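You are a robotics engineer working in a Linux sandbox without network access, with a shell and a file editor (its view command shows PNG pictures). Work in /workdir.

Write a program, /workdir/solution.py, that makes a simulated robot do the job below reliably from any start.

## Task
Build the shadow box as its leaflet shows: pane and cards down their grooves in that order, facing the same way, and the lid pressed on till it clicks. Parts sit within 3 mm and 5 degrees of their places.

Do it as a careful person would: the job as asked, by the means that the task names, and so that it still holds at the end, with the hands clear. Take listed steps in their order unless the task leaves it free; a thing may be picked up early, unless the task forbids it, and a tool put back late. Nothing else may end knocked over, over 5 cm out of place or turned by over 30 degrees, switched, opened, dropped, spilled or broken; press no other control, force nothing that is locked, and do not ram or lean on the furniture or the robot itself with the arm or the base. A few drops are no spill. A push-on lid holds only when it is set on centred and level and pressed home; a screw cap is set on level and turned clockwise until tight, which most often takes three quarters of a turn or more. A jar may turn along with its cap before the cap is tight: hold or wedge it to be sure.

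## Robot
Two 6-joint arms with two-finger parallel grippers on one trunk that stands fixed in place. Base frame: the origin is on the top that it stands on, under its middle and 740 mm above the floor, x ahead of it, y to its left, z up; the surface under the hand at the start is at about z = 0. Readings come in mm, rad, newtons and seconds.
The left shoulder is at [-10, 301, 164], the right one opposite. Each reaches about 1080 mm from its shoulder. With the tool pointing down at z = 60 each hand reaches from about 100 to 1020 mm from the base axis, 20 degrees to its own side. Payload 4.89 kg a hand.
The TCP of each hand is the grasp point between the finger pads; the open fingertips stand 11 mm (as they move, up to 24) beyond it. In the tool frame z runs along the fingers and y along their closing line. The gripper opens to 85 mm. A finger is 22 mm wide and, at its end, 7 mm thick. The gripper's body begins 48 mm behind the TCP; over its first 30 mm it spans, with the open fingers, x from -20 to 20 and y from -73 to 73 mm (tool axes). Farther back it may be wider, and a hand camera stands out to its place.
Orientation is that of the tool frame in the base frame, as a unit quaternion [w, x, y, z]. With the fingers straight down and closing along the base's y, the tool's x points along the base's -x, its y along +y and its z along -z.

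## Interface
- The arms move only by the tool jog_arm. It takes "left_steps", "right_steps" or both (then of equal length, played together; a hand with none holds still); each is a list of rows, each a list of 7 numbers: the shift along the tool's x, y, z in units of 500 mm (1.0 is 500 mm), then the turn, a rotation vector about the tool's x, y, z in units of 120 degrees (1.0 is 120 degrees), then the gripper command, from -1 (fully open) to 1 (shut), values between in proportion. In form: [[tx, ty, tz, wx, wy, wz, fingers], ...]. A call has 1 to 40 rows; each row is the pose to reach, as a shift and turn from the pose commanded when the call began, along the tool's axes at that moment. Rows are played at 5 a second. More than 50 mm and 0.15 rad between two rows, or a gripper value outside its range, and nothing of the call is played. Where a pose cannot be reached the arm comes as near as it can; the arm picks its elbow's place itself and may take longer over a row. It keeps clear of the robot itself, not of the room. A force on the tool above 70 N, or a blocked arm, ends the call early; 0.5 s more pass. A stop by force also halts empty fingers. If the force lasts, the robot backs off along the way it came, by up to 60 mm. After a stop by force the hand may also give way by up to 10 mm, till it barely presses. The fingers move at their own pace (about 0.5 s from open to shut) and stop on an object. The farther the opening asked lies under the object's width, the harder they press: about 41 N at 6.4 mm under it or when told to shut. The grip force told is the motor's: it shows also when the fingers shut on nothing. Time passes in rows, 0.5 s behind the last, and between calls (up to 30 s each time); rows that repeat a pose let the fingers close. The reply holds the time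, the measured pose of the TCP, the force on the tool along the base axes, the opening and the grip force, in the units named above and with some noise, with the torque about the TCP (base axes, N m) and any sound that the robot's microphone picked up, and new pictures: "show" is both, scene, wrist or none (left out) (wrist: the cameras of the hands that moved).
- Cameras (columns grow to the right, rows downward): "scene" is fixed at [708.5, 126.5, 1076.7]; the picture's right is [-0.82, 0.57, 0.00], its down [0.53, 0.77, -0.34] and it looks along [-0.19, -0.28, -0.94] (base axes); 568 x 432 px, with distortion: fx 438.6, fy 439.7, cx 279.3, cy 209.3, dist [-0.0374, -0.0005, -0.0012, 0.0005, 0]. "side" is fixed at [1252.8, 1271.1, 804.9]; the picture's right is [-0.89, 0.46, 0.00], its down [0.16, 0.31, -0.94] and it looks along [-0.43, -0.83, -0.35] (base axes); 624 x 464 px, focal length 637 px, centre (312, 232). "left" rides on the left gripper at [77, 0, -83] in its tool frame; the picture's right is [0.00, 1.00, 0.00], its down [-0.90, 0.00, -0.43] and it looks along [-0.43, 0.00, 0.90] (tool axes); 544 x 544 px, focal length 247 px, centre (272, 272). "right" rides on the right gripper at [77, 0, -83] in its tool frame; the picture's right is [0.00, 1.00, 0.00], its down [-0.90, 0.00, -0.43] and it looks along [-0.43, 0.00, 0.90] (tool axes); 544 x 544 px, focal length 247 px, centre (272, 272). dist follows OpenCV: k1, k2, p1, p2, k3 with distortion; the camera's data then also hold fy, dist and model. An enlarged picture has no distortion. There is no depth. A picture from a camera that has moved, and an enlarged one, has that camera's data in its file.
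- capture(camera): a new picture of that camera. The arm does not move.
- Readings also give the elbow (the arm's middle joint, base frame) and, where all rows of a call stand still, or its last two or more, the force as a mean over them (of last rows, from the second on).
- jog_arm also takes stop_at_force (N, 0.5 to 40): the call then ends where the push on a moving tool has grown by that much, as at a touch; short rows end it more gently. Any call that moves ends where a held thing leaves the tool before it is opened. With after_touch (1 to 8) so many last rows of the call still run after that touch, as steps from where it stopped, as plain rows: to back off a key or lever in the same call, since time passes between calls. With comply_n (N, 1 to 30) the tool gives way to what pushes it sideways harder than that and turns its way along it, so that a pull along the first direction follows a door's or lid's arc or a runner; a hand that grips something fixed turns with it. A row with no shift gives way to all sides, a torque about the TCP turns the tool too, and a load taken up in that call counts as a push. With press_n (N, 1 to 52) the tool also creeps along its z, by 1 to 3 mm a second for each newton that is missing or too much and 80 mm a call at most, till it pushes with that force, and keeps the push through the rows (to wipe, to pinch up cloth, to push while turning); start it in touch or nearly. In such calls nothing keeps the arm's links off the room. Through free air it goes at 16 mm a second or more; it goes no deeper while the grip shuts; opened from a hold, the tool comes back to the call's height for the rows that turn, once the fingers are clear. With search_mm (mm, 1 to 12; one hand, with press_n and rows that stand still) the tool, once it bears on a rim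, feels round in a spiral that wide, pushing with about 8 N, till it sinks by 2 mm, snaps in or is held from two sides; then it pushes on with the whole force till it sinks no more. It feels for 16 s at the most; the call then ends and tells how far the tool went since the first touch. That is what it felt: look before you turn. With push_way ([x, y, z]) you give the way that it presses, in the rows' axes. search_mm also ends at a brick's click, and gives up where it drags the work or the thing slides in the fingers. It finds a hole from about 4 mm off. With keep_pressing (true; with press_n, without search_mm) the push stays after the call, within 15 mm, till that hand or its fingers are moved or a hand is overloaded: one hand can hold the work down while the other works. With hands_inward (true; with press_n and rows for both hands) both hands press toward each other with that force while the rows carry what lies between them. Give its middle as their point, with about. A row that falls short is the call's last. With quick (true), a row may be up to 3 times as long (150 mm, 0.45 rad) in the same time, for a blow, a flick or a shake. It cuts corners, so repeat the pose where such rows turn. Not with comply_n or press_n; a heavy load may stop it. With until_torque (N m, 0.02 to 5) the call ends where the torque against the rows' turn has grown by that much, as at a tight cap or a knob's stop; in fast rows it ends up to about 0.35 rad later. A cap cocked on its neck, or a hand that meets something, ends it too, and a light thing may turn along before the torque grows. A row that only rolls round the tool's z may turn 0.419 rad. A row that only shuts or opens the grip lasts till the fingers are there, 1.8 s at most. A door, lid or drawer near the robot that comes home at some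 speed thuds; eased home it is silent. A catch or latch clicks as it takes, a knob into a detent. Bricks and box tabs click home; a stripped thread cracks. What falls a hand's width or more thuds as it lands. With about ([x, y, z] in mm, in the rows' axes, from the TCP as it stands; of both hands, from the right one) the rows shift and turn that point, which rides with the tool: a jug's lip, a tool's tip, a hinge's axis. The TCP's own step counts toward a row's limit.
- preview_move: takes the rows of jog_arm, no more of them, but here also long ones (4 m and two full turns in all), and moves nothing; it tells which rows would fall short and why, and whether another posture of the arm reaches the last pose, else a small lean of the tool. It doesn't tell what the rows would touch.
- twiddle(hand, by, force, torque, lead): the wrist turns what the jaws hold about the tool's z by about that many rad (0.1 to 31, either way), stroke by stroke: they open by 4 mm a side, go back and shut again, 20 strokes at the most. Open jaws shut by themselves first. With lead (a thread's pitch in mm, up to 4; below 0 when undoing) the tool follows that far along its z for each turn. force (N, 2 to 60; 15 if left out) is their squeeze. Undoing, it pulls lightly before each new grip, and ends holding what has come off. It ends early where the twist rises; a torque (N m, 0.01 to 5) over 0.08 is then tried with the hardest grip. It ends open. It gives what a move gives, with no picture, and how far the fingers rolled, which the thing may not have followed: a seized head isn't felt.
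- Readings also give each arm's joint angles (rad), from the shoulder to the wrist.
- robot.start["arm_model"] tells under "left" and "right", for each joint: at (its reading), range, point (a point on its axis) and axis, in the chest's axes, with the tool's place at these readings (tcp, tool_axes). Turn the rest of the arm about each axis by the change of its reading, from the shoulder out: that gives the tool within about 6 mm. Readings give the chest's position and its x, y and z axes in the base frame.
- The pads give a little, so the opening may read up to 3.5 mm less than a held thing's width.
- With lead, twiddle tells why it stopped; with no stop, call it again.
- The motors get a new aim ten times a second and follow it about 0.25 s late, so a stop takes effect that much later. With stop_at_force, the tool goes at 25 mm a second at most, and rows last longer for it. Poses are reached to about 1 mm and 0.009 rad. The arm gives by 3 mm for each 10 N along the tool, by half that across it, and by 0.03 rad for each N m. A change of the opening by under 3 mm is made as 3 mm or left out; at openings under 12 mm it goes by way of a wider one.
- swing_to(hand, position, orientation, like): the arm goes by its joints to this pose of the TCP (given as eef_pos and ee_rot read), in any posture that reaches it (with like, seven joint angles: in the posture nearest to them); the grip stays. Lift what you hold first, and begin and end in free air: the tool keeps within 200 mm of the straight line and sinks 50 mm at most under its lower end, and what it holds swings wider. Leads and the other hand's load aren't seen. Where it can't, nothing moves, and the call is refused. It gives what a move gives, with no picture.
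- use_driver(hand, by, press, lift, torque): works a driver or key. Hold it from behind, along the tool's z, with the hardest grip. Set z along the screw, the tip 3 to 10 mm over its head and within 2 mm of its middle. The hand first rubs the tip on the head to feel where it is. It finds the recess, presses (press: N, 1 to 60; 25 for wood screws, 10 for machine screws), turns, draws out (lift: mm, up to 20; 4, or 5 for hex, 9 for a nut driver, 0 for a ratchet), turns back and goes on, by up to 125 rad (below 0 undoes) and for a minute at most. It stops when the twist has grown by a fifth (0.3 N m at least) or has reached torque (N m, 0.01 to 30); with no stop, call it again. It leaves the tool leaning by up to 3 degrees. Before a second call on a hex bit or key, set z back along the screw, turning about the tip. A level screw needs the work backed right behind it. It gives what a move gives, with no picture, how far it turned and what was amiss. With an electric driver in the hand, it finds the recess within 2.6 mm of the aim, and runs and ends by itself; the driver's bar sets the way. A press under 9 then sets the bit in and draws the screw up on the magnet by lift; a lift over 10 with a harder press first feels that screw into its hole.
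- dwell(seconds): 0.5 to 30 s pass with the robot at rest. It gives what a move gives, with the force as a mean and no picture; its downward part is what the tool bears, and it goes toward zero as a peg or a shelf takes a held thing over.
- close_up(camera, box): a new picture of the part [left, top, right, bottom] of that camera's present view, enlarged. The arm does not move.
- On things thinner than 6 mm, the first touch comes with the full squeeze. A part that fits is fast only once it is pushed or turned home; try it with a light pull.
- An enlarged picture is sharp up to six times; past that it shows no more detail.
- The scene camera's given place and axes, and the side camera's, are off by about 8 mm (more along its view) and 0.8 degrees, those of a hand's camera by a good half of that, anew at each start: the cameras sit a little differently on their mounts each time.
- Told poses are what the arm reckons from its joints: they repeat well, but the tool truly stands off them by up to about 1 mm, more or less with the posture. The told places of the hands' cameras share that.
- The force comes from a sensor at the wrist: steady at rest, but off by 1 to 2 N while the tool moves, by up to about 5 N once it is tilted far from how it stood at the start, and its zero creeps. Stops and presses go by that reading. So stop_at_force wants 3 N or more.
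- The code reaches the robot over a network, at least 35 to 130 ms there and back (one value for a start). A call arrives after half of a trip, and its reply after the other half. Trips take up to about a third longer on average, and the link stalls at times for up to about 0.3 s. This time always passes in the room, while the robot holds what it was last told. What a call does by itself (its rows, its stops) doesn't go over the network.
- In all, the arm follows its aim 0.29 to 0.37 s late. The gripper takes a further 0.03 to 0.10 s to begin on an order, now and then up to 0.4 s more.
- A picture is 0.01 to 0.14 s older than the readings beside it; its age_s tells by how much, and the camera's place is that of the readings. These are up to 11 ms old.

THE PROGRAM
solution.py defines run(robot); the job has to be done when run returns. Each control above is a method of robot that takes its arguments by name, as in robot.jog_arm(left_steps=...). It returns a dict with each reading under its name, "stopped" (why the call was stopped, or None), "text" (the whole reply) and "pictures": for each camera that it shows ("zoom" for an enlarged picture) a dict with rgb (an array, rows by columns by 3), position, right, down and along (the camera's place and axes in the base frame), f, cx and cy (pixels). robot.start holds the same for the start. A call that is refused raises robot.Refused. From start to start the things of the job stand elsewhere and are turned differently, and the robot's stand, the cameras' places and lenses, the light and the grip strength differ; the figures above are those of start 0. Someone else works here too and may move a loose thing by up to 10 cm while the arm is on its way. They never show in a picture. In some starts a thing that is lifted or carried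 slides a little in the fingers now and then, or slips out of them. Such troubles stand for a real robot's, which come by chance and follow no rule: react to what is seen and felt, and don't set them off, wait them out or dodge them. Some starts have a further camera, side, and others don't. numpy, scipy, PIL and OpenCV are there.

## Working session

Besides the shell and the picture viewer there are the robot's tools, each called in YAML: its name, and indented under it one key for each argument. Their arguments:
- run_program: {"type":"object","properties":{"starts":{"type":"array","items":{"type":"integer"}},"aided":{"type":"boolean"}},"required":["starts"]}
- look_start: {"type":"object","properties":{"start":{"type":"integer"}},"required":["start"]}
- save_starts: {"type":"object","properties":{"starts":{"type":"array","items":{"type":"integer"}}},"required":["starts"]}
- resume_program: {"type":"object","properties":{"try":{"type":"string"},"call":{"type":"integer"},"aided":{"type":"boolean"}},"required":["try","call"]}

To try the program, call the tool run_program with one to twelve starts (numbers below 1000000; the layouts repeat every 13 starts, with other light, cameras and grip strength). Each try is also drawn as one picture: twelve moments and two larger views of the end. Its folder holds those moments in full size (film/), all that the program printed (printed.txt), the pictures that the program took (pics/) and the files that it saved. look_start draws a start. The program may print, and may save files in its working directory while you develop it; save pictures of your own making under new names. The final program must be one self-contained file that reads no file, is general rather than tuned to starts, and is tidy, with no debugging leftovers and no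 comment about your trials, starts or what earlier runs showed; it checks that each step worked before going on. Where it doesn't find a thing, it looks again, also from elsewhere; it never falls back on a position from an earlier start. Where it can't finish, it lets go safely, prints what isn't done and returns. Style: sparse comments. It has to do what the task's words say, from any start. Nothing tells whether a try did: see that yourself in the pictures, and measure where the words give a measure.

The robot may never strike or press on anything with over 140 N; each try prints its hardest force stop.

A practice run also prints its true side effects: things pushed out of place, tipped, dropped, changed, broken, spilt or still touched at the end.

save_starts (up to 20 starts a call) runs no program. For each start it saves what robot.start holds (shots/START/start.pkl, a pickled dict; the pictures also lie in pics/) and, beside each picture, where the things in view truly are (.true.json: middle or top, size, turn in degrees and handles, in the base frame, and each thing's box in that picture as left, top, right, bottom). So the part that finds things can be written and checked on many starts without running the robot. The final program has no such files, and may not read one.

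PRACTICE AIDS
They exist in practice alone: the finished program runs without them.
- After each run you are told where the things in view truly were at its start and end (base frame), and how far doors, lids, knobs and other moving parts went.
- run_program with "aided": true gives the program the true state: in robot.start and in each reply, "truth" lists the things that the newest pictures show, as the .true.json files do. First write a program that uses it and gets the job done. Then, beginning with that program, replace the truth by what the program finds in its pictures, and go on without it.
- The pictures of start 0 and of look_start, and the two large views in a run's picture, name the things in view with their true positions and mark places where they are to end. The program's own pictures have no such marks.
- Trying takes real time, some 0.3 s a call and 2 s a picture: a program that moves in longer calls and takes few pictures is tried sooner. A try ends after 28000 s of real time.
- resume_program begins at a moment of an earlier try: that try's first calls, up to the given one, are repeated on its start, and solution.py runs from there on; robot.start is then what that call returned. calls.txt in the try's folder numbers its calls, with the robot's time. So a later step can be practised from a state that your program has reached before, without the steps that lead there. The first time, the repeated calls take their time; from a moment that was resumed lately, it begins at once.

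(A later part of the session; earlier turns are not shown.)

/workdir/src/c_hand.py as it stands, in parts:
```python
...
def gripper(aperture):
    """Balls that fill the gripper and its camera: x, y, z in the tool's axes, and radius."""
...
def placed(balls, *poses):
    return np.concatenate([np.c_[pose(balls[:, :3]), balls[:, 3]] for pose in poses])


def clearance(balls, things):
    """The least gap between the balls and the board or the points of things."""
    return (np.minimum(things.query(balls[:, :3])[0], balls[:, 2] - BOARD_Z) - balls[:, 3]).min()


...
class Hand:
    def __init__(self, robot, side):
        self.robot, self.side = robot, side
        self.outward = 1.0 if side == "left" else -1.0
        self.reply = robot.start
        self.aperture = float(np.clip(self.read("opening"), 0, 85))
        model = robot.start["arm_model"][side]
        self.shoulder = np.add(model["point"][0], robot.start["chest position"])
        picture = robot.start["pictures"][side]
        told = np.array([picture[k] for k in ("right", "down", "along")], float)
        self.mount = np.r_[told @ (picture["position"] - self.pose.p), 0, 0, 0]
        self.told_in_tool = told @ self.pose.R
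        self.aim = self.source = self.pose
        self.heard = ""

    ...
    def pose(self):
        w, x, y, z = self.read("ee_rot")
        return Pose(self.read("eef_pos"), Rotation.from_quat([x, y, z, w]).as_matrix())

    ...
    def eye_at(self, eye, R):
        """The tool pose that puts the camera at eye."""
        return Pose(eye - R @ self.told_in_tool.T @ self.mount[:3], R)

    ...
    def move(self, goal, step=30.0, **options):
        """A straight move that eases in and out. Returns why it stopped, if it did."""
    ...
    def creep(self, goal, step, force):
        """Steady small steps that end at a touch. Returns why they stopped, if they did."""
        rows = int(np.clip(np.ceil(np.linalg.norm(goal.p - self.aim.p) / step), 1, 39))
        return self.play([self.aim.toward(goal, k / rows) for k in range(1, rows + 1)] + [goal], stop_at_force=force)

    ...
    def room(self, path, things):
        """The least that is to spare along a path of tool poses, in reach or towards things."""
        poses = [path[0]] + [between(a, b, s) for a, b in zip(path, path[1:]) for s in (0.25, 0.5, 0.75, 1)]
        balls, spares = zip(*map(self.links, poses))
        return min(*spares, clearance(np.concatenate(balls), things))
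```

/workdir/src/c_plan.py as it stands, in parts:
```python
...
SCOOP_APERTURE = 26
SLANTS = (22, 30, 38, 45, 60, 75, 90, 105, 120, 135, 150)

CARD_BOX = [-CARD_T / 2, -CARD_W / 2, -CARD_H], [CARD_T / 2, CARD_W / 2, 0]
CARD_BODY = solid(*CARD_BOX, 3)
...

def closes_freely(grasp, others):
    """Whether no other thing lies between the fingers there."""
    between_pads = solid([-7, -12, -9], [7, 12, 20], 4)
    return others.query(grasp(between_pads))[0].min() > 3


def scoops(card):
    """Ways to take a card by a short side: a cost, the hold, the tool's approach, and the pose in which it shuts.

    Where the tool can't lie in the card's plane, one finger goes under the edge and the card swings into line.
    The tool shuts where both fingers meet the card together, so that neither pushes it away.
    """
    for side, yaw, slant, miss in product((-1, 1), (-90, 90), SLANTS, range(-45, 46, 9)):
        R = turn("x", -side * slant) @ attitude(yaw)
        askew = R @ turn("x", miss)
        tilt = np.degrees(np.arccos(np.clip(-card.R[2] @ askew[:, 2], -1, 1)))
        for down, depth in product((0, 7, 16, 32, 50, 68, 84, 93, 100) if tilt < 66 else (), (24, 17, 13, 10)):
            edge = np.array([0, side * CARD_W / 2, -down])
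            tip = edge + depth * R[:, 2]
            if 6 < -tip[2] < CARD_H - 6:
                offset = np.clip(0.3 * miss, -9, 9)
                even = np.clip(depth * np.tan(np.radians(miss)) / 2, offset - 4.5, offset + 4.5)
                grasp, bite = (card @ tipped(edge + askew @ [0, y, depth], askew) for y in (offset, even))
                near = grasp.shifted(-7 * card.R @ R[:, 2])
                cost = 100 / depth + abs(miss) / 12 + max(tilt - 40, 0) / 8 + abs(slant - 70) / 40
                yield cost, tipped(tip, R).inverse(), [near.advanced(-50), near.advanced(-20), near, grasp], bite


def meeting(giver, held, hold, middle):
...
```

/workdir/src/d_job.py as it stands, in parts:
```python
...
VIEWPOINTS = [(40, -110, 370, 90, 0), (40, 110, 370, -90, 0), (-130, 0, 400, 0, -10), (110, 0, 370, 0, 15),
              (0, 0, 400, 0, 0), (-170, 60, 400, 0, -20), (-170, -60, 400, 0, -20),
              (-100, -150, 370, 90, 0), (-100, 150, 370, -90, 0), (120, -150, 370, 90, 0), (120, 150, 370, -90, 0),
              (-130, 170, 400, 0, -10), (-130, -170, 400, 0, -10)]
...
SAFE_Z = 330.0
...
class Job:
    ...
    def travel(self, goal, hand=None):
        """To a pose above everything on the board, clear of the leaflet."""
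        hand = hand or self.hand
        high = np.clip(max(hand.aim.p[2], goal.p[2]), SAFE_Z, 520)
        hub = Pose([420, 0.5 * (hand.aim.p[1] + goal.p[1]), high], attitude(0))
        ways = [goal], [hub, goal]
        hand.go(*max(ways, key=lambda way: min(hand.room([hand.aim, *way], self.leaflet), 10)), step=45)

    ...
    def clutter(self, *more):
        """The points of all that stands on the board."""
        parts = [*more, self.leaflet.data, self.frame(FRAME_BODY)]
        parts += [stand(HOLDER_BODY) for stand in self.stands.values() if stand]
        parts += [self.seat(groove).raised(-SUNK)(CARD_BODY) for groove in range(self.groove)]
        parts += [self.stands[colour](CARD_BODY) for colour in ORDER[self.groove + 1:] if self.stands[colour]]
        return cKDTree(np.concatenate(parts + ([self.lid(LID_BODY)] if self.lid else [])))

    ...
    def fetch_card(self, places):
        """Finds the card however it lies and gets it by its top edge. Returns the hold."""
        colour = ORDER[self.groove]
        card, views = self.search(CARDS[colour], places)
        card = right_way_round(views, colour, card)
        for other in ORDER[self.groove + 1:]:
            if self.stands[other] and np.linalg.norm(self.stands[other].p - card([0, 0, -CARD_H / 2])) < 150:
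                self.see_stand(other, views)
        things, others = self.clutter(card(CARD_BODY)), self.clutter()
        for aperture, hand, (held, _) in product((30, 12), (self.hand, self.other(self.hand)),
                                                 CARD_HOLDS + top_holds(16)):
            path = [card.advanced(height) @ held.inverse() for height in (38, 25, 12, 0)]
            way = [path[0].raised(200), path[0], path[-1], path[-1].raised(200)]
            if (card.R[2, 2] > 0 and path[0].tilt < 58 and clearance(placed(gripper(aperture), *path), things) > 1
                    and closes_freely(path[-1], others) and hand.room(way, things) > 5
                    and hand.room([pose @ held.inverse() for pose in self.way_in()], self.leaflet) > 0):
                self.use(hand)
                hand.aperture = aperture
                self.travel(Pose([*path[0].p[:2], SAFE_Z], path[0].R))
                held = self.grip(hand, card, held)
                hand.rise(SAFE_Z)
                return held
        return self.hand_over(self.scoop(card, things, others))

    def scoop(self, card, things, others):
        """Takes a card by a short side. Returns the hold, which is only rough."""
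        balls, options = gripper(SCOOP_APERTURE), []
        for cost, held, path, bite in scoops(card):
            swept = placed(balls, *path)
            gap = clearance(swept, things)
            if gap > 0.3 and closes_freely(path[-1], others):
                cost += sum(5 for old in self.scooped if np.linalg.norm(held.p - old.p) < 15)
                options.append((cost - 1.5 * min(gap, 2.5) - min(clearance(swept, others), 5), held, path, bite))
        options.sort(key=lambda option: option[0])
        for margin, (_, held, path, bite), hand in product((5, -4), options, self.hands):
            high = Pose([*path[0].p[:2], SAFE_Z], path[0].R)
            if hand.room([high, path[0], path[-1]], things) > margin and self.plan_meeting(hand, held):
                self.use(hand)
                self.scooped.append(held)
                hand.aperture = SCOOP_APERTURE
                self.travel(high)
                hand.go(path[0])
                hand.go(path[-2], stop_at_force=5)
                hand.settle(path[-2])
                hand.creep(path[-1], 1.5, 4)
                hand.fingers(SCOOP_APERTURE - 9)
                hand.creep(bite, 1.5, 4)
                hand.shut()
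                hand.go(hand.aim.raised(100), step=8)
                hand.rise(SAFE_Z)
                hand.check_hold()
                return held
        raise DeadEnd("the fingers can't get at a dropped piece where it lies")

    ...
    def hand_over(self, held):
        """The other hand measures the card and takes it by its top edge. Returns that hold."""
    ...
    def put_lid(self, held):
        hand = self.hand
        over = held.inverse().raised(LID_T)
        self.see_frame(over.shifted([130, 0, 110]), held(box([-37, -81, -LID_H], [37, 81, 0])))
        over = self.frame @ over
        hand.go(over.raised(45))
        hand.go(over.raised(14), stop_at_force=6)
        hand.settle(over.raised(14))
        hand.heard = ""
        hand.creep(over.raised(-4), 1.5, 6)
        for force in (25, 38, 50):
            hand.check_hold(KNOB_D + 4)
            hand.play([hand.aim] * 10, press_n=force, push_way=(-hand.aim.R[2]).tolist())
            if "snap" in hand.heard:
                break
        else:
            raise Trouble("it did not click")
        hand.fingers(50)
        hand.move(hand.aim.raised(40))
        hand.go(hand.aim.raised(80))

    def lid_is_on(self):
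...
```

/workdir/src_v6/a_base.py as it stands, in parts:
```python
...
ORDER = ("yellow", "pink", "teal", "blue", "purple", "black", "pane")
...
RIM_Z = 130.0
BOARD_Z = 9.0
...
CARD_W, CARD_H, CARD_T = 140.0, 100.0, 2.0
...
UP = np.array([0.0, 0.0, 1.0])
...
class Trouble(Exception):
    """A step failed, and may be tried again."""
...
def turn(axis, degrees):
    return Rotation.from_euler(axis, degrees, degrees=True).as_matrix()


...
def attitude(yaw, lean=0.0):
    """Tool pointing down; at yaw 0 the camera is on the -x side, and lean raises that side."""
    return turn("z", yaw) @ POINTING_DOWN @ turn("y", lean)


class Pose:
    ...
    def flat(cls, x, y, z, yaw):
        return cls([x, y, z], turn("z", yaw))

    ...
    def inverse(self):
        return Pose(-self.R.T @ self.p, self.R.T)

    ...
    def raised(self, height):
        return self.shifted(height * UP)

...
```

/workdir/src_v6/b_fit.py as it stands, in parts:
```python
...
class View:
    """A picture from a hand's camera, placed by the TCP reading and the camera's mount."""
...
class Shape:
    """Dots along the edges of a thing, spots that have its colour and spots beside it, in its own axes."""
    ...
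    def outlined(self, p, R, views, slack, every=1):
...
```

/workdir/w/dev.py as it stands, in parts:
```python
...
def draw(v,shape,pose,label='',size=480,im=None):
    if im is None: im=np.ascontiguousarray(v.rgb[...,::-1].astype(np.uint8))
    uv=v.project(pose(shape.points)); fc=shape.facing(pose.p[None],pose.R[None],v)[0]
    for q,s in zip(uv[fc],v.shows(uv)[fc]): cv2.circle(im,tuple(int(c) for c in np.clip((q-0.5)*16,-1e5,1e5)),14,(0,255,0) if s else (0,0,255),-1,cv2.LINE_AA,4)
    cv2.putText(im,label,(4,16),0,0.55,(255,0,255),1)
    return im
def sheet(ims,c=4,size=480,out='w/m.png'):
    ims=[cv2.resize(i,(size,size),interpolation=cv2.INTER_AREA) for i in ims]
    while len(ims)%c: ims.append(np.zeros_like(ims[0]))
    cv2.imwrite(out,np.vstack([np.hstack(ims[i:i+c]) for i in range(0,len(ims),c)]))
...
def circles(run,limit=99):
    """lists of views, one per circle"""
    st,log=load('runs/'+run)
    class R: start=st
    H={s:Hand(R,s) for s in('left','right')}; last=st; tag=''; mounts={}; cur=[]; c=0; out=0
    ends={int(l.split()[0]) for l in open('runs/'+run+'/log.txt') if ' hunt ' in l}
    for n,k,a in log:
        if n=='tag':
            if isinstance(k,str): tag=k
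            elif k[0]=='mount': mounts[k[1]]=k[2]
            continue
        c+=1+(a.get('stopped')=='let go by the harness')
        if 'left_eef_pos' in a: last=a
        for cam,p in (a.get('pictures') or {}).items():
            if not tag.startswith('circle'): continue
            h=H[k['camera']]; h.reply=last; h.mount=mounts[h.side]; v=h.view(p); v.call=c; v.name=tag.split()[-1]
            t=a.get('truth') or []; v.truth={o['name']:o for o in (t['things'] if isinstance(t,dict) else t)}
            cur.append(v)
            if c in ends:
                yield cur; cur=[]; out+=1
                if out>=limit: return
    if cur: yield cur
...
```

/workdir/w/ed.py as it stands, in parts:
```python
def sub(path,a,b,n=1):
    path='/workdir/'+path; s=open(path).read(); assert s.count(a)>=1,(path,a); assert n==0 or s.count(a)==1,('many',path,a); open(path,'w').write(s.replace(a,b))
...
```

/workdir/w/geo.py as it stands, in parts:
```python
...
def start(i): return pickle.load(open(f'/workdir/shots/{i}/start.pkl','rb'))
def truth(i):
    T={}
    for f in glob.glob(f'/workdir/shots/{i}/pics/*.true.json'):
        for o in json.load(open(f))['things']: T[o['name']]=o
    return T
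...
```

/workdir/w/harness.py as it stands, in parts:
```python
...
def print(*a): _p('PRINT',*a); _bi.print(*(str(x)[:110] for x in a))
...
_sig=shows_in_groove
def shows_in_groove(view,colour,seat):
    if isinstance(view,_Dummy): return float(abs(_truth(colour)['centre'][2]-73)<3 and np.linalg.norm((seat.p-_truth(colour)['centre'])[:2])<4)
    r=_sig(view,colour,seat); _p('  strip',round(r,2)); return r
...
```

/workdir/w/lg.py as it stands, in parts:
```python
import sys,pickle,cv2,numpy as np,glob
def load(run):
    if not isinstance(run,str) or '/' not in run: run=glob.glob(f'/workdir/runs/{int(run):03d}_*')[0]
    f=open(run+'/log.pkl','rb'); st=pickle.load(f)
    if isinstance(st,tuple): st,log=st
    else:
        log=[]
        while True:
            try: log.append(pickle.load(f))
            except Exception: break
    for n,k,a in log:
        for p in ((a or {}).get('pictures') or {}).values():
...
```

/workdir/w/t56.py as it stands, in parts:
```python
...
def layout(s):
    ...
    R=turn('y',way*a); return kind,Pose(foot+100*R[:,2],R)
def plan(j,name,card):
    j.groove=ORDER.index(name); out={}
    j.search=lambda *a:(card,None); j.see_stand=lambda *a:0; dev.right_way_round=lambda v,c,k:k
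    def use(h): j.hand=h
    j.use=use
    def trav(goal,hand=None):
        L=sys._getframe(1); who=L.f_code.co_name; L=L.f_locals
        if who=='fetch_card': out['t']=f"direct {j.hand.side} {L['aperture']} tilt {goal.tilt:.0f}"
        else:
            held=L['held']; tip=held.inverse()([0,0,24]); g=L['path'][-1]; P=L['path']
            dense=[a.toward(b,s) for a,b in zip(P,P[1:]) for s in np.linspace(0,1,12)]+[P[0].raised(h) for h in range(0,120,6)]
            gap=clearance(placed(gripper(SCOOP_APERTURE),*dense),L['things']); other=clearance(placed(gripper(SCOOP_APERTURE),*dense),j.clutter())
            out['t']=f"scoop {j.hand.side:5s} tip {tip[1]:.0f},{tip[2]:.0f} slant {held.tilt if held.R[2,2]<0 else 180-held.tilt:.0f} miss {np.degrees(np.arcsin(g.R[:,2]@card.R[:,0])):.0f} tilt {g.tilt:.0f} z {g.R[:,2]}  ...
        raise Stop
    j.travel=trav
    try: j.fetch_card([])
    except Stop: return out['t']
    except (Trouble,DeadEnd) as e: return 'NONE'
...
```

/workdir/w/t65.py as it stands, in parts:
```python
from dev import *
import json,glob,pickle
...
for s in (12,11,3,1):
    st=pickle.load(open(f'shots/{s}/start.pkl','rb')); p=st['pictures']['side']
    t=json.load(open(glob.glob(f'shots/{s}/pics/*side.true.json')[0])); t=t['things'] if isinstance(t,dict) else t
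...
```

```bash
cd /workdir && export PYTHONPATH=$PYTHONPATH:w && cat > w/t76.py <<'E'
import json,glob,os
for s in sorted(map(int,os.listdir('shots'))):
    T={}
    for f in glob.glob(f'shots/{s}/pics/*.true.json'):
        t=json.load(open(f)); t=t['things'] if isinstance(t,dict) else t
        for o in t: T[o['name']]=o
    g=lambda k:[o for n,o in T.items() if k in n][0]
    f=g('box frame')['centre']
    print(s,'frame',f[:2],'lid',g('box lid')['centre'][:2],' '.join(f"{c[:3]}{int(g(c)['centre'][0])},{int(g(c)['centre'][1]-f[1])}" for c in ("yellow", "pink", "teal", "blue", "purple", "black", "pane")))
E
python3 w/t76.py; cat > w/t77.py <<'E'
from dev import *
for d in sorted(_ for _ in os.listdir('runs') if _>'019'):
    try:
        st,log=load('runs/'+d)
    except Exception as e: continue
    for n,k,r in log:
        if n=='tag': continue
        t=r.get('truth') or []; t=t['things'] if isinstance(t,dict) else t
        b=[o for o in t if 'board' in o['name']]
        if b: print(d,b[0]); break
E
sed -i 's/^from dev import \*/from dev import *\nimport os/' w/t77.py; timeout 300 python3 w/t77.py | cut -c1-250
```

```text
0 frame [445.0, -50.0] lid [598.0, -94.0] yel351,-225 pin375,215 tea430,-225 blu590,-223 pur477,216 bla511,-224 pan576,217
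1 frame [445.0, -50.0] lid [601.0, -54.0] yel341,-220 pin370,220 tea420,-220 blu580,-220 pur472,220 bla501,-220 pan571,220
2 frame [445.0, -100.0] lid [599.0, -148.0] yel342,-242 pin373,198 tea421,-242 blu581,-243 pur474,198 bla502,-243 pan574,197
3 frame [445.0, 100.0] lid [583.0, 122.0] yel341,-220 pin370,220 tea420,-220 blu580,-220 pur472,220 bla501,-220 pan572,220
4 frame [445.0, 50.0] lid [581.0, 54.0] yel347,-225 pin378,214 tea426,-226 blu586,-227 pur479,214 bla507,-226 pan579,213
5 frame [445.0, 100.0] lid [587.0, 84.0] yel350,-238 pin375,202 tea429,-237 blu589,-236 pur476,203 bla510,-237 pan576,204
6 frame [445.0, 0.0] lid [580.0, 0.0] yel341,-220 pin370,220 tea420,-220 blu580,-220 pur472,220 bla501,-220 pan571,220
7 frame [445.0, -50.0] lid [590.0, -45.0] yel342,-246 pin372,194 tea421,-246 blu581,-246 pur473,194 bla502,-246 pan573,194
8 frame [445.0, 50.0] lid [591.0, 23.0] yel355,-203 pin384,237 tea434,-203 blu594,-203 pur485,237 bla515,-203 pan585,237
9 frame [445.0, 0.0] lid [587.0, -14.0] yel350,-235 pin376,205 tea429,-235 blu589,-234 pur477,206 bla510,-234 pan577,206
10 frame [445.0, 100.0] lid [587.0, 111.0] yel350,-212 pin374,229 tea429,-211 blu589,-209 pur476,230 bla510,-210 pan576,231
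11 frame [445.0, 50.0] lid [589.0, 92.0] yel346,-210 pin376,230 tea424,-210 blu584,-211 pur478,230 bla506,-210 pan577,230
12 frame [445.0, -100.0] lid [614.0, -38.0] yel346,-206 pin381,233 tea425,-207 blu585,-210 pur483,232 bla506,-209 pan582,230
019_start201 {'name': 'shadow box board', 'centre': [470.0, 0.0, 13.0], 'size': [800.0, 340.0, 25.0], 'yaw': 90.0, 'tilt': 0, 'foot_top_z': [0.0, 25.0]}
020_start209 {'name': 'shadow box board', 'centre': [470.0, -50.0, 13.0], 'size': [800.0, 340.0, 25.0], 'yaw': 90.0, 'tilt': 0, 'foot_top_z': [0.0, 25.0]}
020_start210 {'name': 'shadow box board', 'centre': [472.0, -122.0, 13.0], 'size': [800.0, 340.0, 25.0], 'yaw': 90.0, 'tilt': 0, 'foot_top_z': [0.0, 25.0]}
020_start214 {'name': 'shadow box board', 'centre': [470.0, 0.0, 13.0], 'size': [800.0, 340.0, 25.0], 'yaw': 90.0, 'tilt': 0, 'foot_top_z': [0.0, 25.0]}
020_start215 {'name': 'shadow box board', 'centre': [471.0, -76.0, 13.0], 'size': [800.0, 340.0, 25.0], 'yaw': 90.0, 'tilt': 0, 'foot_top_z': [0.0, 25.0]}
020_start219 {'name': 'shadow box board', 'centre': [475.0, 60.0, 13.0], 'size': [800.0, 340.0, 25.0], 'yaw': 90.0, 'tilt': 0, 'foot_top_z': [0.0, 25.0]}
020_start220 {'name': 'shadow box board', 'centre': [478.0, -88.0, 13.0], 'size': [800.0, 340.0, 25.0], 'yaw': 89.0, 'tilt': 0, 'foot_top_z': [0.0, 25.0]}
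021_start209 {'name': 'shadow box board', 'centre': [470.0, -50.0, 13.0], 'size': [800.0, 340.0, 25.0], 'yaw': 90.0, 'tilt': 0, 'foot_top_z': [0.0, 25.0]}
021_start210 {'name': 'shadow box board', 'centre': [472.0, -122.0, 13.0], 'size': [800.0, 340.0, 25.0], 'yaw': 90.0, 'tilt': 0, 'foot_top_z': [0.0, 25.0]}
021_start214 {'name': 'shadow box board', 'centre': [470.0, 0.0, 13.0], 'size': [800.0, 340.0, 25.0], 'yaw': 90.0, 'tilt': 0, 'foot_top_z': [0.0, 25.0]}
021_start220 {'name': 'shadow box board', 'centre': [478.0, -88.0, 13.0], 'size': [800.0, 340.0, 25.0], 'yaw': 89.0, 'tilt': 0, 'foot_top_z': [0.0, 25.0]}
022_start209 {'name': 'shadow box board', 'centre': [470.0, -50.0, 13.0], 'size': [800.0, 340.0, 25.0], 'yaw': 90.0, 'tilt': 0, 'foot_top_z': [0.0, 25.0]}
022_start210 {'name': 'shadow box board', 'centre': [472.0, -122.0, 13.0], 'size': [800.0, 340.0, 25.0], 'yaw': 90.0, 'tilt': 0, 'foot_top_z': [0.0, 25.0]}
022_start214 {'name': 'shadow box board', 'centre': [470.0, 0.0, 13.0], 'size': [800.0, 340.0, 25.0], 'yaw': 90.0, 'tilt': 0, 'foot_top_z': [0.0, 25.0]}
022_start220 {'name': 'shadow box board', 'centre': [478.0, -88.0, 13.0], 'size': [800.0, 340.0, 25.0], 'yaw': 89.0, 'tilt': 0, 'foot_top_z': [0.0, 25.0]}
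```

```bash
cd /workdir && export PYTHONPATH=$PYTHONPATH:w && cat > w/t78.py <<'E'
from dev import *
import pickle,json,glob
ims=[]
for s in range(13):
    st=pickle.load(open(f'shots/{s}/start.pkl','rb')); p=st['pictures']['scene']; T={}
    for f in glob.glob(f'shots/{s}/pics/*.true.json'):
        t=json.load(open(f)); t=t['things'] if isinstance(t,dict) else t
        for o in t: T[o['name']]=o
    g=lambda k:[o for n,o in T.items() if k in n][0]
    bx=g('blue')['centre'][0]+60; by=(g('blue')['centre'][1]+g('pane')['centre'][1])/2
    X,Y=np.meshgrid(np.arange(bx-40,bx+90,0.5),np.arange(by-380,by+380,4)); P=np.stack([X,Y,0*X+4],-1)
    d=(P-p['position'])@np.array([p[k] for k in('right','down','along')]).T
    K=np.array([[p['f'],0,p['cx']],[0,p.get('fy',p['f']),p['cy']],[0,0,1]])
    uv=cv2.projectPoints(d.reshape(-1,3),np.zeros(3),np.zeros(3),K,np.array(p.get('dist',[0]*5),float))[0].reshape(*X.shape,2).astype(np.float32)
    im=cv2.remap(np.asarray(p['rgb']),uv[...,0],uv[...,1],cv2.INTER_CUBIC)[...,::-1].copy()
    for k in range(0,260,20): cv2.line(im,(k,0),(k,6),(0,0,255),1)
    cv2.putText(im,f"{s} cam {p['position'][0]:.0f}",(4,24),0,0.5,(255,0,255),1); ims.append(im)
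ims+=[0*ims[0]]*2
cv2.imwrite('w/m.png',np.vstack([np.hstack(ims[i:i+5]) for i in range(0,15,5)]))
E
python3 w/t78.py
```

```text
(no output)
```

View /workdir/w/m.png

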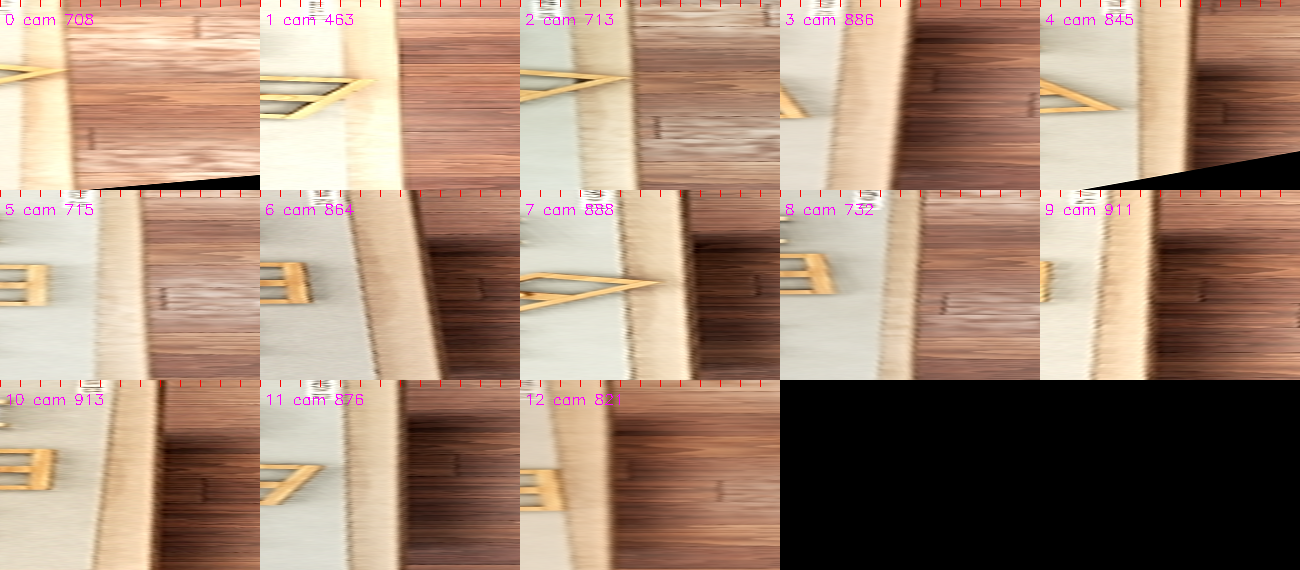

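```bash
cd /workdir && export PYTHONPATH=$PYTHONPATH:w && cat > w/t79.py <<'E'
from dev import *
import pickle
out=[]
for run,calls in (('022_start209',(582,)),('022_start210',(298,587)),('022_start214',(236,))):
    for V in circles(run):
        if V[-1].call in calls:
            for v in V: v.maps={}
            out.append((run,V[-1].name,[dict(v.__dict__) for v in V]))
pickle.dump(out,open('w/brink.pkl','wb'))
E
python3 w/t79.py; cat > w/t80.py <<'E'
from dev import *
import pickle
ims=[]
for run,name,D in pickle.load(open('w/brink.pkl','rb')):
    V=[]
    for d in D: v=View.__new__(View); v.__dict__.update(d); V.append(v)
    c=np.array([o for n,o in V[-1].truth.items() if name in n][0]['centre'])
    line=Shape([(np.array([0,s*85.,0]),np.array([0,s*150.,0]),UP,UP) for s in(-1,1)],None,None)
    xs=np.arange(c[0]-30,c[0]+70); S=np.array([line.outlined(np.c_[xs,0*xs+c[1],0*xs],np.tile(turn('z',a),(len(xs),1,1)),V,0.5) for a in range(-3,4)])
    s=S.max(0); print(run,name,c,len(V),[(xs[k],round(s[k],2),S[:,k].argmax()-3) for k in range(1,len(xs)-1) if s[k]>=s[k-1] and s[k]>s[k+1] and s[k]>0.12])
    for v in V: ims.append(draw(v,line,Pose.flat(xs[s.argmax()],c[1],0,S[:,s.argmax()].argmax()-3),f'{run} {name}'))
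sheet(ims,c=4,size=380)
E
python3 w/t80.py
```

```text
022_start209 pane [634. 169.  10.] 3 [(np.float64(635.0), np.float64(0.27), np.int64(-2)), (np.float64(639.0), np.float64(0.52), np.int64(0)), (np.float64(641.0), np.float64(0.54), np.int64(-1)), (np.float64(643.0), np.float64(0.56), np.int64(0)), (np.float64(648.0), np.float64(0.42), np.int64(3)), (np.float64(653.0), np.float64(0.26), np.int64(0)), (np.float64(663.0), np.float64(0.47), np.int64(-3)), (np.float64(665.0), np.float64(0.46), np.int64(2)), (np.float64(669.0), np.float64(0.84), np.int64(0)), (np.float64(673.0), np.float64(0.43), np.int64(-2)), (np.float64(675.0), np.float64(0.44), np.int64(-3))]
022_start210 blue [ 643. -343.   10.] 1 [(np.float64(618.0), np.float64(0.41), np.int64(3)), (np.float64(620.0), np.float64(0.44), np.int64(2)), (np.float64(622.0), np.float64(0.45), np.int64(1)), (np.float64(624.0), np.float64(0.45), np.int64(0)), (np.float64(626.0), np.float64(0.45), np.int64(-1)), (np.float64(633.0), np.float64(0.41), np.int64(2)), (np.float64(636.0), np.float64(0.42), np.int64(1)), (np.float64(638.0), np.float64(0.44), np.int64(0)), (np.float64(640.0), np.float64(0.49), np.int64(-1)), (np.float64(644.0), np.float64(0.43), np.int64(-3)), (np.float64(648.0), np.float64(0.32), np.int64(-3)), (np.float64(661.0), np.float64(0.55), np.int64(3)), (np.float64(663.0), np.float64(0.56), np.int64(2)), (np.float64(667.0), np.float64(0.65), np.int64(0)), (np.float64(671.0), np.float64(0.55), np.int64(-2)), (np.float64(673.0), np.float64(0.52), np.int64(-3)), (np.float64(705.0), np.float64(0.34), np.int64(3)), (np.float64(707.0), np.float64(0.34), np.int64(2)), (np.float64(709.0), np.float64(0.35), np.int64(1)), (np.float64(711.0), np.float64(0.31), np.int64(0))]
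022_start210 pane [653. 101.   7.] 3 [(np.float64(636.0), np.float64(0.28), np.int64(2)), (np.float64(638.0), np.float64(0.29), np.int64(1)), (np.float64(642.0), np.float64(0.55), np.int64(0)), (np.float64(644.0), np.float64(0.55), np.int64(-1)), (np.float64(649.0), np.float64(0.45), np.int64(2)), (np.float64(662.0), np.float64(0.49), np.int64(-3)), (np.float64(668.0), np.float64(0.8), np.int64(0)), (np.float64(674.0), np.float64(0.55), np.int64(3)), (np.float64(681.0), np.float64(0.22), np.int64(-1))]
022_start214 blue [ 630. -219.   14.] 3 [(np.float64(616.0), np.float64(0.23), np.int64(3)), (np.float64(618.0), np.float64(0.27), np.int64(2)), (np.float64(622.0), np.float64(0.25), np.int64(0)), (np.float64(624.0), np.float64(0.24), np.int64(-1)), (np.float64(632.0), np.float64(0.38), np.int64(-3)), (np.float64(637.0), np.float64(0.51), np.int64(-1)), (np.float64(639.0), np.float64(0.62), np.int64(0)), (np.float64(642.0), np.float64(0.61), np.int64(-1)), (np.float64(644.0), np.float64(0.55), np.int64(-2)), (np.float64(655.0), np.float64(0.2), np.int64(3)), (np.float64(669.0), np.float64(0.83), np.int64(0))]
```

View /workdir/w/m.png

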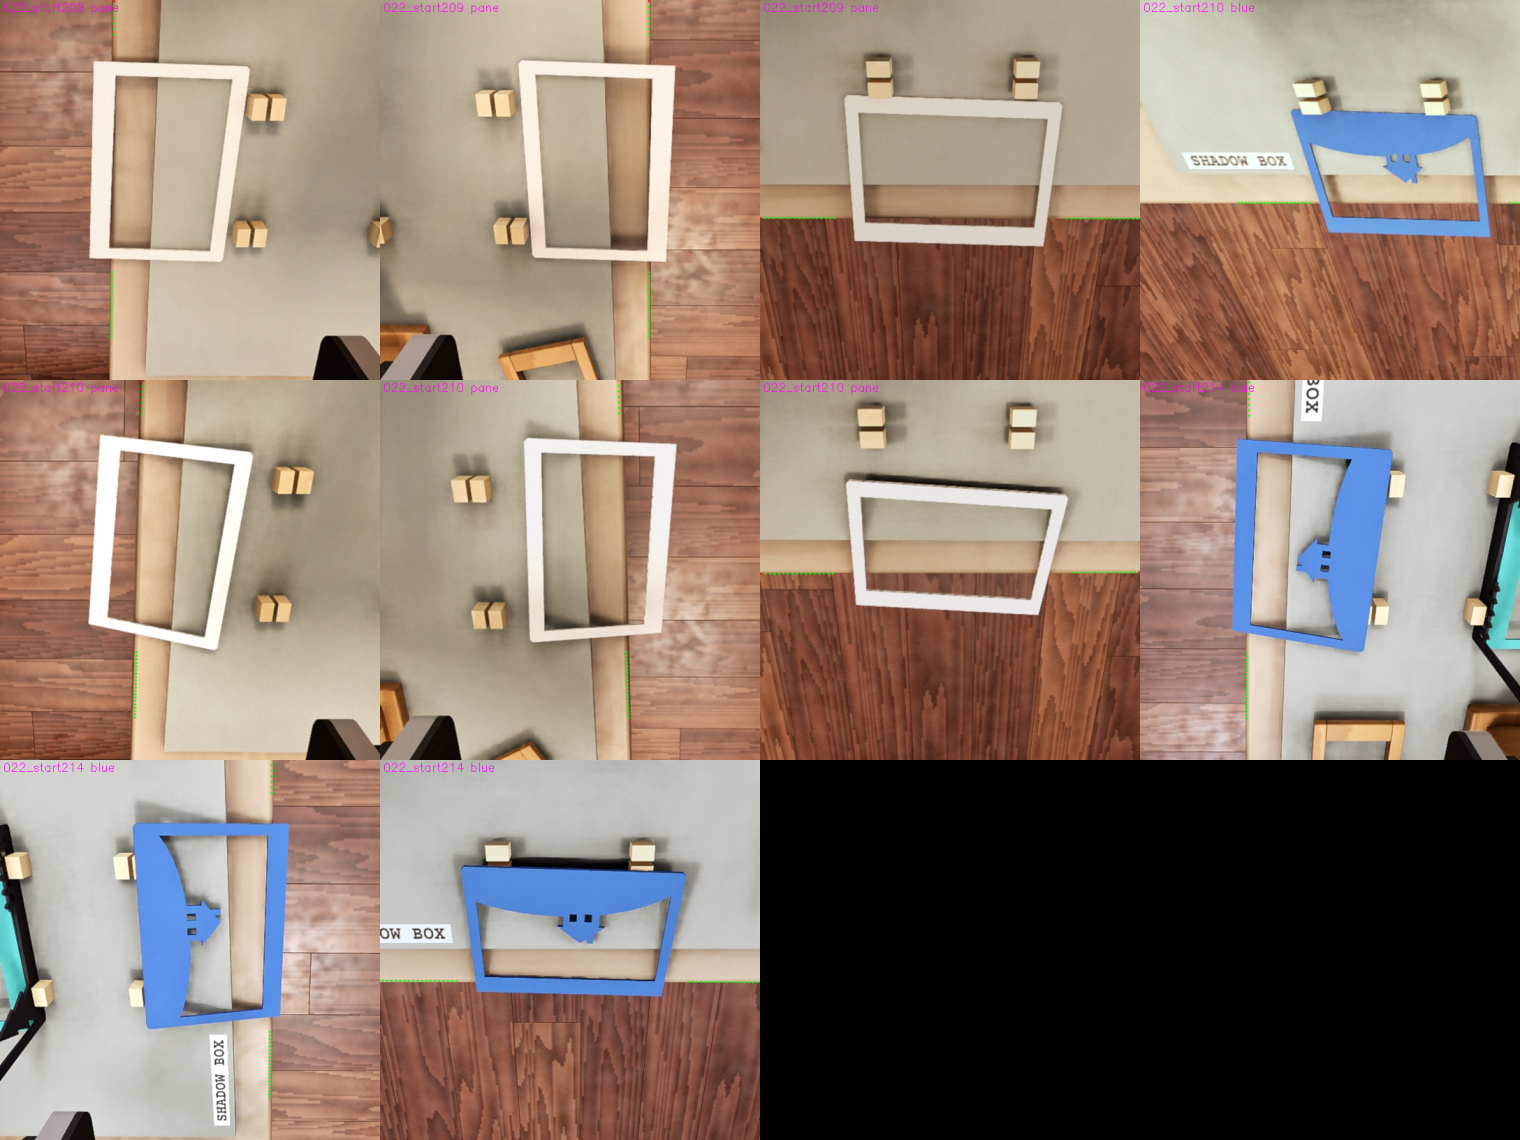

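```bash
cd /workdir && export PYTHONPATH=$PYTHONPATH:w && cp -r src src_v7 && cat w/ed.py && cat > w/e30.py <<'E'
from ed import *
sub(H,'''def clearance(balls, things):
    """The least gap between the balls and the board or the points of things."""
    return (np.minimum(things.query(balls[:, :3])[0], balls[:, 2] - BOARD_Z) - balls[:, 3]).min()
''','''def clearance(balls, things, brink=np.inf):
    """The least gap between the balls and the points of things or the board, which ends at x = brink."""
    board = np.hypot(np.maximum(balls[:, 0] - brink, 0), np.maximum(balls[:, 2] - BOARD_Z, 0))
    return (np.minimum(things.query(balls[:, :3])[0], board) - balls[:, 3]).min()
''')
sub(F,'''def shows_in_groove(''','''def find_brink(views, middle):
    """The x of the table's front edge on both sides of a card, or infinity if it doesn't show there."""
    edge = Shape([(np.array([0, 85 * side, 0]), np.array([0, 150 * side, 0]), UP, UP) for side in (-1, 1)], None, None)
    poses = [Pose.flat(middle[0] + ahead, middle[1], 0, yaw) for ahead in range(5, 70) for yaw in range(-4, 5)]
    scores = edge.outlined(np.array([pose.p for pose in poses]), np.array([pose.R for pose in poses]), views, 0.5)
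    return poses[scores.argmax()].p[0] if scores.max() > 0.5 else np.inf


def shows_in_groove(''')
sub(P,'''product((0, 7, 16, 32, 50, 68, 84, 93, 100) if tilt < 66 else (), (24, 17, 13, 10)):''','''product(DOWNS if tilt < 66 else (), (24, 17, 13, 10)):''')
sub(P,'''SLANTS = (22, 30, 38, 45, 60, 75, 90, 105, 120, 135, 150)
''','''SLANTS = (22, 30, 38, 45, 60, 75, 90, 105, 120, 135, 150)
DOWNS = (-3, 0, 3, 7, 16, 32, 50, 68, 84, 93, 97, 100)
''')
sub(P,'''            if 6 < -tip[2] < CARD_H - 6:
''','''            inside = min(-tip[2], CARD_H + tip[2])
            if inside > 2:
''')
sub(P,'''abs(slant - 70) / 40
''','''abs(slant - 70) / 40
                # A fingertip near a corner has little hold; one over the window may jam across the side bar.
                cost += max(7 - inside, 0) + 3 * (inside > 20 and abs(miss) > 20)
''')
sub(P,'''def closes_freely(''','''def bedded(card, others):
    """The pose of a lying card, raised out of the holders where it seems to sink into them."""
    x, y, z = card.inverse()(others.data[others.data[:, 2] < BOARD_Z + 18]).T
    under = (np.abs(y) < CARD_W / 2 - 4) & (np.abs(z + CARD_H / 2) < CARD_H / 2 - 4)
    sunk = (x[under] * np.sign(card.R[2, 0])).max(initial=-np.inf) + CARD_T / 2
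    return card.raised(np.clip(sunk, 0, 3)) if card.tilt > 60 else card


def closes_freely(''')
sub(J,'''        things, others = self.clutter(card(CARD_BODY)), self.clutter()
''','''        others = self.clutter()
        card = bedded(card, others)
        things, middle = self.clutter(card(CARD_BODY)), card([0, 0, -CARD_H / 2])
''')
sub(J,'''        return self.hand_over(self.scoop(card, things, others))

    def scoop(self, card, things, others):''','''        brink = find_brink(views, middle) if middle[2] < BOARD_Z + 8 else np.inf
        return self.hand_over(self.scoop(card, things, others, brink))

    def scoop(self, card, things, others, brink):''')
sub(J,"gap = clearance(swept, things)","gap = clearance(swept, things, brink)")
sub(J,"min(clearance(swept, others), 5)","min(clearance(swept, others, brink), 5)")
sub(J,'''            high = Pose([*path[0].p[:2], SAFE_Z], path[0].R)
            if hand.room''','''            high = Pose([*path[0].p[:2], RIM_Z + 130], path[0].R)
            if hand.room''')
sub(J,'''        hub = Pose([420, 0.5 * (hand.aim.p[1] + goal.p[1]), high], attitude(0))
        ways = [goal], [hub, goal]
''','''        hubs = product((high, SAFE_Z), (attitude(0), goal.R))
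        ways = [[goal]] + [[Pose([420, 0.5 * (hand.aim.p[1] + goal.p[1]), z], R), goal] for z, R in hubs]
''')
sub(J,'''        hand.creep(over.raised(-4), 1.5, 6)
''','''        hand.creep(over.raised(-4), 1.5, 6)
        if hand.pose.p[2] > over.p[2] + 4.7:
            raise Trouble("it bears on the rim")
''')
sub(J,'''        else:
            raise Trouble("it did not click")''','''        else:
            hand.move(hand.aim.raised(40))
            raise Trouble("it did not click")''')
E
python3 w/e30.py && cat > w/t81.py <<'E'
"""plan for logged scoop states"""
from t60 import *
import dev
from t56 import Stop
def states(run):
    st,log=load('runs/'+run)
    for S in [k[1] for n,k,a in log if n=='tag' and k[0]=='state']:
        class R: start=st
        j=Job(R); j.frame=Pose(*S['frame']); j.lid=S['lid'] and Pose(*S['lid']); j.stands={c:s and Pose(*s) for c,s in S['stands'].items()}; j.groove=S['groove']; j.leaflet=cKDTree(S['leaflet']); j.hand=j.hands[0]
        yield j,Pose(*S['card'])
if __name__=='__main__':
    import t56
    for a in sys.argv[1:]:
        run,*idx=a.split(':')
        for i,(j,card) in enumerate(states(run)):
            if idx and str(i) not in idx: continue
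            t0=time.process_time(); print(run,i,ORDER[j.groove],card([0,0,-50]),'bed %.1f'%(bedded(card,j.clutter()).p[2]-card.p[2]),t56.plan(j,ORDER[j.groove],card),'%.1fs'%(time.process_time()-t0))
E
python3 - <<'E'
import sys; sys.path.insert(0,'w')
from ed import *
sub('w/t56.py',"dev.right_way_round=lambda v,c,k:k","dev.right_way_round=lambda v,c,k:k; dev.find_brink=lambda v,m:669 if m[0]>600 else np.inf")
sub('w/t56.py',"gap=clearance(placed(gripper(SCOOP_APERTURE),*dense),L['things']); other=clearance(placed(gripper(SCOOP_APERTURE),*dense),j.clutter())","gap=clearance(placed(gripper(SCOOP_APERTURE),*dense),L['things'],L['brink']); other=clearance(placed(gripper(SCOOP_APERTURE),*dense),j.clutter(),L['brink']); way=min(way_room(j.hand,goal,j),99)")
sub('w/t56.py',"others {other:.1f}\"","others {other:.1f} m {L['margin']} way {way:.0f}\"")
sub('w/t56.py',"def plan(j,name,card):",'''def way_room(h,goal,j):
    aim=h.aim; h.aim=Pose([350,265*h.outward,760],attitude(0,-40)); got=[]; h.go=lambda *g,**k:got.extend(g)
    Job.travel(j,goal,h); r=h.room([h.aim,*got],j.leaflet); h.aim=aim; return r
def plan(j,name,card):''')
E
python3 w/t81.py 022_start209 022_start210 2>&1 | cut -c1-230 > w/o1.txt & python3 w/t81.py 022_start214 022_start220 | cut -c1-230 > w/o2.txt; wait; cat w/o1.txt w/o2.txt
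```

```text
def sub(path,a,b,n=1):
    path='/workdir/'+path; s=open(path).read(); assert s.count(a)>=1,(path,a); assert n==0 or s.count(a)==1,('many',path,a); open(path,'w').write(s.replace(a,b))
A,B,F,H,P,J=('src/'+n+'.py' for n in('a_base','b_fit','b_find','c_hand','c_plan','d_job'))
022_start209 0 yellow [ 364.   -269.4    26.96] bed 0.0 scoop right tip 60,-84 slant 90 miss 45 tilt 45 z [ 0.02 -0.71 -0.71] gap 1.4 others 1.4 m 5 way 19 7.1s
022_start209 1 pink [318.35 165.23  14.89] bed 0.4 scoop left  tip 65,-91 slant 150 miss -36 tilt 42 z [-0.52 -0.42 -0.75] gap 3.2 others 3.4 m 5 way 78 3.9s
022_start209 2 teal [ 370.79 -265.83   25.67] bed 0.6 scoop left  tip 60,-16 slant 90 miss -45 tilt 45 z [-0.02 -0.71 -0.7 ] gap 2.2 others 2.2 m 5 way 78 6.3s
022_start209 3 blue [ 552.74 -268.09   25.07] bed 1.3 scoop left  tip 60,-81 slant 105 miss -45 tilt 45 z [-0.17 -0.69 -0.7 ] gap 2.2 others 2.2 m 5 way 78 6.2s
022_start209 4 purple [517.74 169.54  25.94] bed 0.2 scoop left  tip 60,-93 slant 90 miss 45 tilt 45 z [ 0.   -0.71 -0.71] gap 2.4 others 2.4 m 5 way 78 4.9s
022_start209 5 purple [485.61 160.13  25.33] bed 0.4 scoop left  tip 53,-14 slant 45 miss 36 tilt 43 z [ 0.69  0.03 -0.73] gap 3.7 others 7.4 m 5 way 78 8.6s
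022_start209 6 black [ 451.21 -265.     25.27] bed 0.9 scoop left  tip 63,-90 slant 135 miss -45 tilt 45 z [-0.52 -0.48 -0.7 ] gap 2.3 others 2.3 m 5 way 16 9.7s
022_start209 7 pane [633.9  169.16  10.82] bed 0.0 scoop left  tip 49,-9 slant 60 miss 36 tilt 54 z [-0.42 -0.69 -0.59] gap 3.6 others 3.6 m 5 way 64 5.1s
022_start210 0 yellow [ 318.32 -332.12   23.47] bed 0.0 scoop right tip 54,-88 slant 75 miss -45 tilt 46 z [ 0.12 -0.71 -0.7 ] gap 1.5 others 1.5 m 5 way 2 4.0s
022_start210 1 pink [420.85  93.23  25.87] bed 0.3 scoop left  tip 60,-93 slant 90 miss 45 tilt 45 z [-0.   -0.71 -0.71] gap 2.8 others 2.8 m 5 way 56 4.7s
022_start210 2 teal [ 372.75 -343.32   25.29] bed 0.9 scoop right tip 60,-16 slant 90 miss -45 tilt 45 z [ 0.02 -0.71 -0.71] gap 2.7 others 2.7 m 5 way 14 5.3s
022_start210 3 teal [ 380.78 -343.22   26.28] bed 0.6 scoop right tip 60,-16 slant 90 miss -45 tilt 44 z [ 0.12 -0.69 -0.72] gap 3.3 others 4.3 m 5 way 14 5.3s
022_start210 4 blue [ 641.3  -342.77   11.  ] bed 0.0 scoop left  tip 47,-9 slant 75 miss 36 tilt 54 z [-0.23 -0.77 -0.59] gap 3.6 others 7.4 m 5 way 37 5.8s
022_start210 5 purple [520.08  67.16  24.44] bed 3.0 scoop left  tip -57,-19 slant 75 miss 45 tilt 34 z [-0.18  0.52 -0.83] gap 2.1 others 6.5 m 5 way 21 13.5s
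022_start210 6 black [ 448.89 -338.41   25.89] bed 1.6 scoop left  tip 61,-91 slant 135 miss -45 tilt 44 z [-0.47 -0.5  -0.73] gap 3.6 others 3.6 m 5 way 17 6.2s
022_start210 7 black [ 448.07 -338.01   27.26] bed 0.9 scoop left  tip 61,-91 slant 135 miss -45 tilt 43 z [-0.47 -0.49 -0.73] gap 3.8 others 5.2 m 5 way 17 5.7s
022_start210 8 black [ 449.67 -338.45   25.44] bed 1.7 scoop left  tip 61,-91 slant 135 miss -45 tilt 44 z [-0.48 -0.5  -0.72] gap 2.8 others 2.8 m 5 way 13 6.0s
022_start210 9 black [ 449.89 -338.26   26.04] bed 0.8 scoop left  tip 63,-93 slant 135 miss -45 tilt 45 z [-0.5  -0.49 -0.71] gap 3.3 others 3.9 m 5 way 29 6.3s
022_start210 10 black [ 446.07 -338.42   27.03] bed 3.0 scoop left  tip 53,-83 slant 135 miss -27 tilt 58 z [-0.56 -0.63 -0.53] gap 4.4 others 4.8 m 5 way 17 5.4s
022_start210 11 pane [652.41 101.35   6.72] bed 0.0 scoop left  tip 46,-7 slant 90 miss 36 tilt 57 z [-0.24 -0.8  -0.55] gap 3.6 others 11.2 m 5 way 78 5.3s
022_start214 0 yellow [ 369.66 -222.7    27.01] bed 0.0 scoop right tip 60,-84 slant 90 miss 45 tilt 45 z [ 0.   -0.71 -0.71] gap 3.3 others 3.4 m 5 way 42 4.9s
022_start214 1 pink [333.23 215.    17.63] bed 1.7 scoop left  tip 63,-93 slant 135 miss -45 tilt 39 z [-0.2  -0.59 -0.78] gap 3.2 others 3.2 m 5 way 17 3.5s
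022_start214 2 teal [ 449.49 -220.9    27.23] bed 0.0 scoop left  tip -65,-91 slant 150 miss 45 tilt 45 z [ 0.61  0.36 -0.71] gap 3.3 others 3.6 m 5 way 19 5.4s
022_start214 3 blue [ 630.63 -219.72   14.57] bed 0.0 scoop right tip 63,-93 slant 135 miss 45 tilt 35 z [ 0.25 -0.51 -0.82] gap 3.3 others 4.3 m 5 way 28 5.3s
022_start214 4 purple [519.51 222.03  24.57] bed 1.7 scoop left  tip 60,-87 slant 75 miss 45 tilt 45 z [-0.18 -0.69 -0.7 ] gap 2.2 others 2.3 m 5 way 17 5.2s
022_start214 5 black [ 455.04 -222.86   28.32] bed 0.0 scoop left  tip -64,-11 slant 30 miss -36 tilt 54 z [ 0.71  0.4  -0.59] gap 2.8 others 2.8 m 5 way 18 9.6s
022_start214 6 black [ 491.67 -235.08   28.47] bed 0.0 scoop right tip 57,-84 slant 90 miss -45 tilt 45 z [-0.07 -0.7  -0.71] gap 2.8 others 2.8 m 5 way 24 6.6s
022_start214 7 black [ 488.01 -257.74   12.42] bed 3.0 NONE 4.7s
022_start220 0 yellow [ 385.28 -308.24   51.48] bed 0.0 scoop right tip 57,-87 slant 75 miss 36 tilt 53 z [ 0.14 -0.78 -0.6 ] gap 2.1 others 5.0 m 5 way 21 8.1s
022_start220 1 teal [ 378.85 -303.51   25.22] bed 1.2 scoop left  tip 60,-16 slant 90 miss -45 tilt 45 z [ 0.02 -0.7  -0.71] gap 2.9 others 2.9 m 5 way 78 6.1s
022_start220 2 teal [ 391.63 -300.72   25.33] bed 1.0 scoop right tip 60,-16 slant 90 miss -45 tilt 45 z [ 0.17 -0.69 -0.71] gap 2.7 others 2.7 m 5 way 21 6.1s
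022_start220 3 blue [ 558.99 -310.35   23.87] bed 2.7 scoop left  tip 60,-90 slant 105 miss -45 tilt 45 z [-0.19 -0.69 -0.7 ] gap 2.2 others 2.3 m 5 way 67 8.2s
022_start220 4 purple [432.7  130.35  24.77] bed 1.5 scoop left  tip -61,-8 slant 60 miss -45 tilt 45 z [ 0.34  0.61 -0.71] gap 2.9 others 3.0 m 5 way 78 7.4s
022_start220 5 black [ 553.51 -304.53   29.55] bed 0.0 scoop left  tip 55,-8 slant 60 miss 36 tilt 52 z [-0.36 -0.7  -0.62] gap 3.3 others 4.9 m 5 way 57 7.3s
022_start220 6 black [ 565.08 -301.78   31.43] bed 0.9 scoop left  tip 49,-9 slant 60 miss 36 tilt 41 z [-0.23 -0.61 -0.76] gap 3.7 others 19.3 m 5 way 58 9.7s
022_start220 7 pane [496.88  57.61  23.55] bed 1.2 scoop right tip 53,-14 slant 45 miss -36 tilt 43 z [ 0.38 -0.57 -0.73] gap 3.7 others 5.1 m 5 way 21 8.3s
```

```bash
cd /workdir && export PYTHONPATH=$PYTHONPATH:w && python3 - <<'E'
import sys; sys.path.insert(0,'w')
from ed import *
sub(P,"return card.raised(np.clip(sunk, 0, 3)) if card.tilt > 60 else card","return card.raised(sunk) if card.tilt > 60 and 0 < sunk < 4 else card")
E
cat > w/t82.py <<'E'
from t56 import *
extra=[(-60,-170,350,90,-20),(-60,170,350,-90,-20),(20,-190,350,90,-20),(20,190,350,-90,-20),(-200,150,340,0,-25),(-200,-150,340,0,-25),(0,170,400,0,0),(0,-170,400,0,0),(60,170,400,0,10),(60,-170,400,0,10),(-190,0,300,0,-10),(-60,0,330,0,10)]
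for s in range(13):
    j=layout(s); row=[]
    for side in('yellow','pink'):
        for x in(310,400,480,560,650):
            for dy in (0,30):
                y=j.stands[side].p[1]+dy*np.sign(j.stands[side].p[1]-j.frame.p[1])
                def ok(h,V): return [k for k,(a,b,z,yaw,lean) in enumerate(V) if h.room([h.eye_at(np.array([x+a,y+b,z]),attitude(yaw,lean))],j.leaflet)>10]
                n=[ok(h,VIEWPOINTS) for h in j.hands]
                if max(map(len,n))<3: print(s,x,y,n,[ok(h,extra) for h in j.hands])
E
python3 w/t82.py
```

```text
2 560 -372.0 [[11], [11]] [[1, 3, 4], [1, 3, 4]]
2 650 -342.0 [[11], [8, 11]] [[1, 4], [1, 4]]
2 650 -372.0 [[], [11]] [[4], [1, 4]]
12 650 -336.0 [[11], [11]] [[1, 4], [4]]
```

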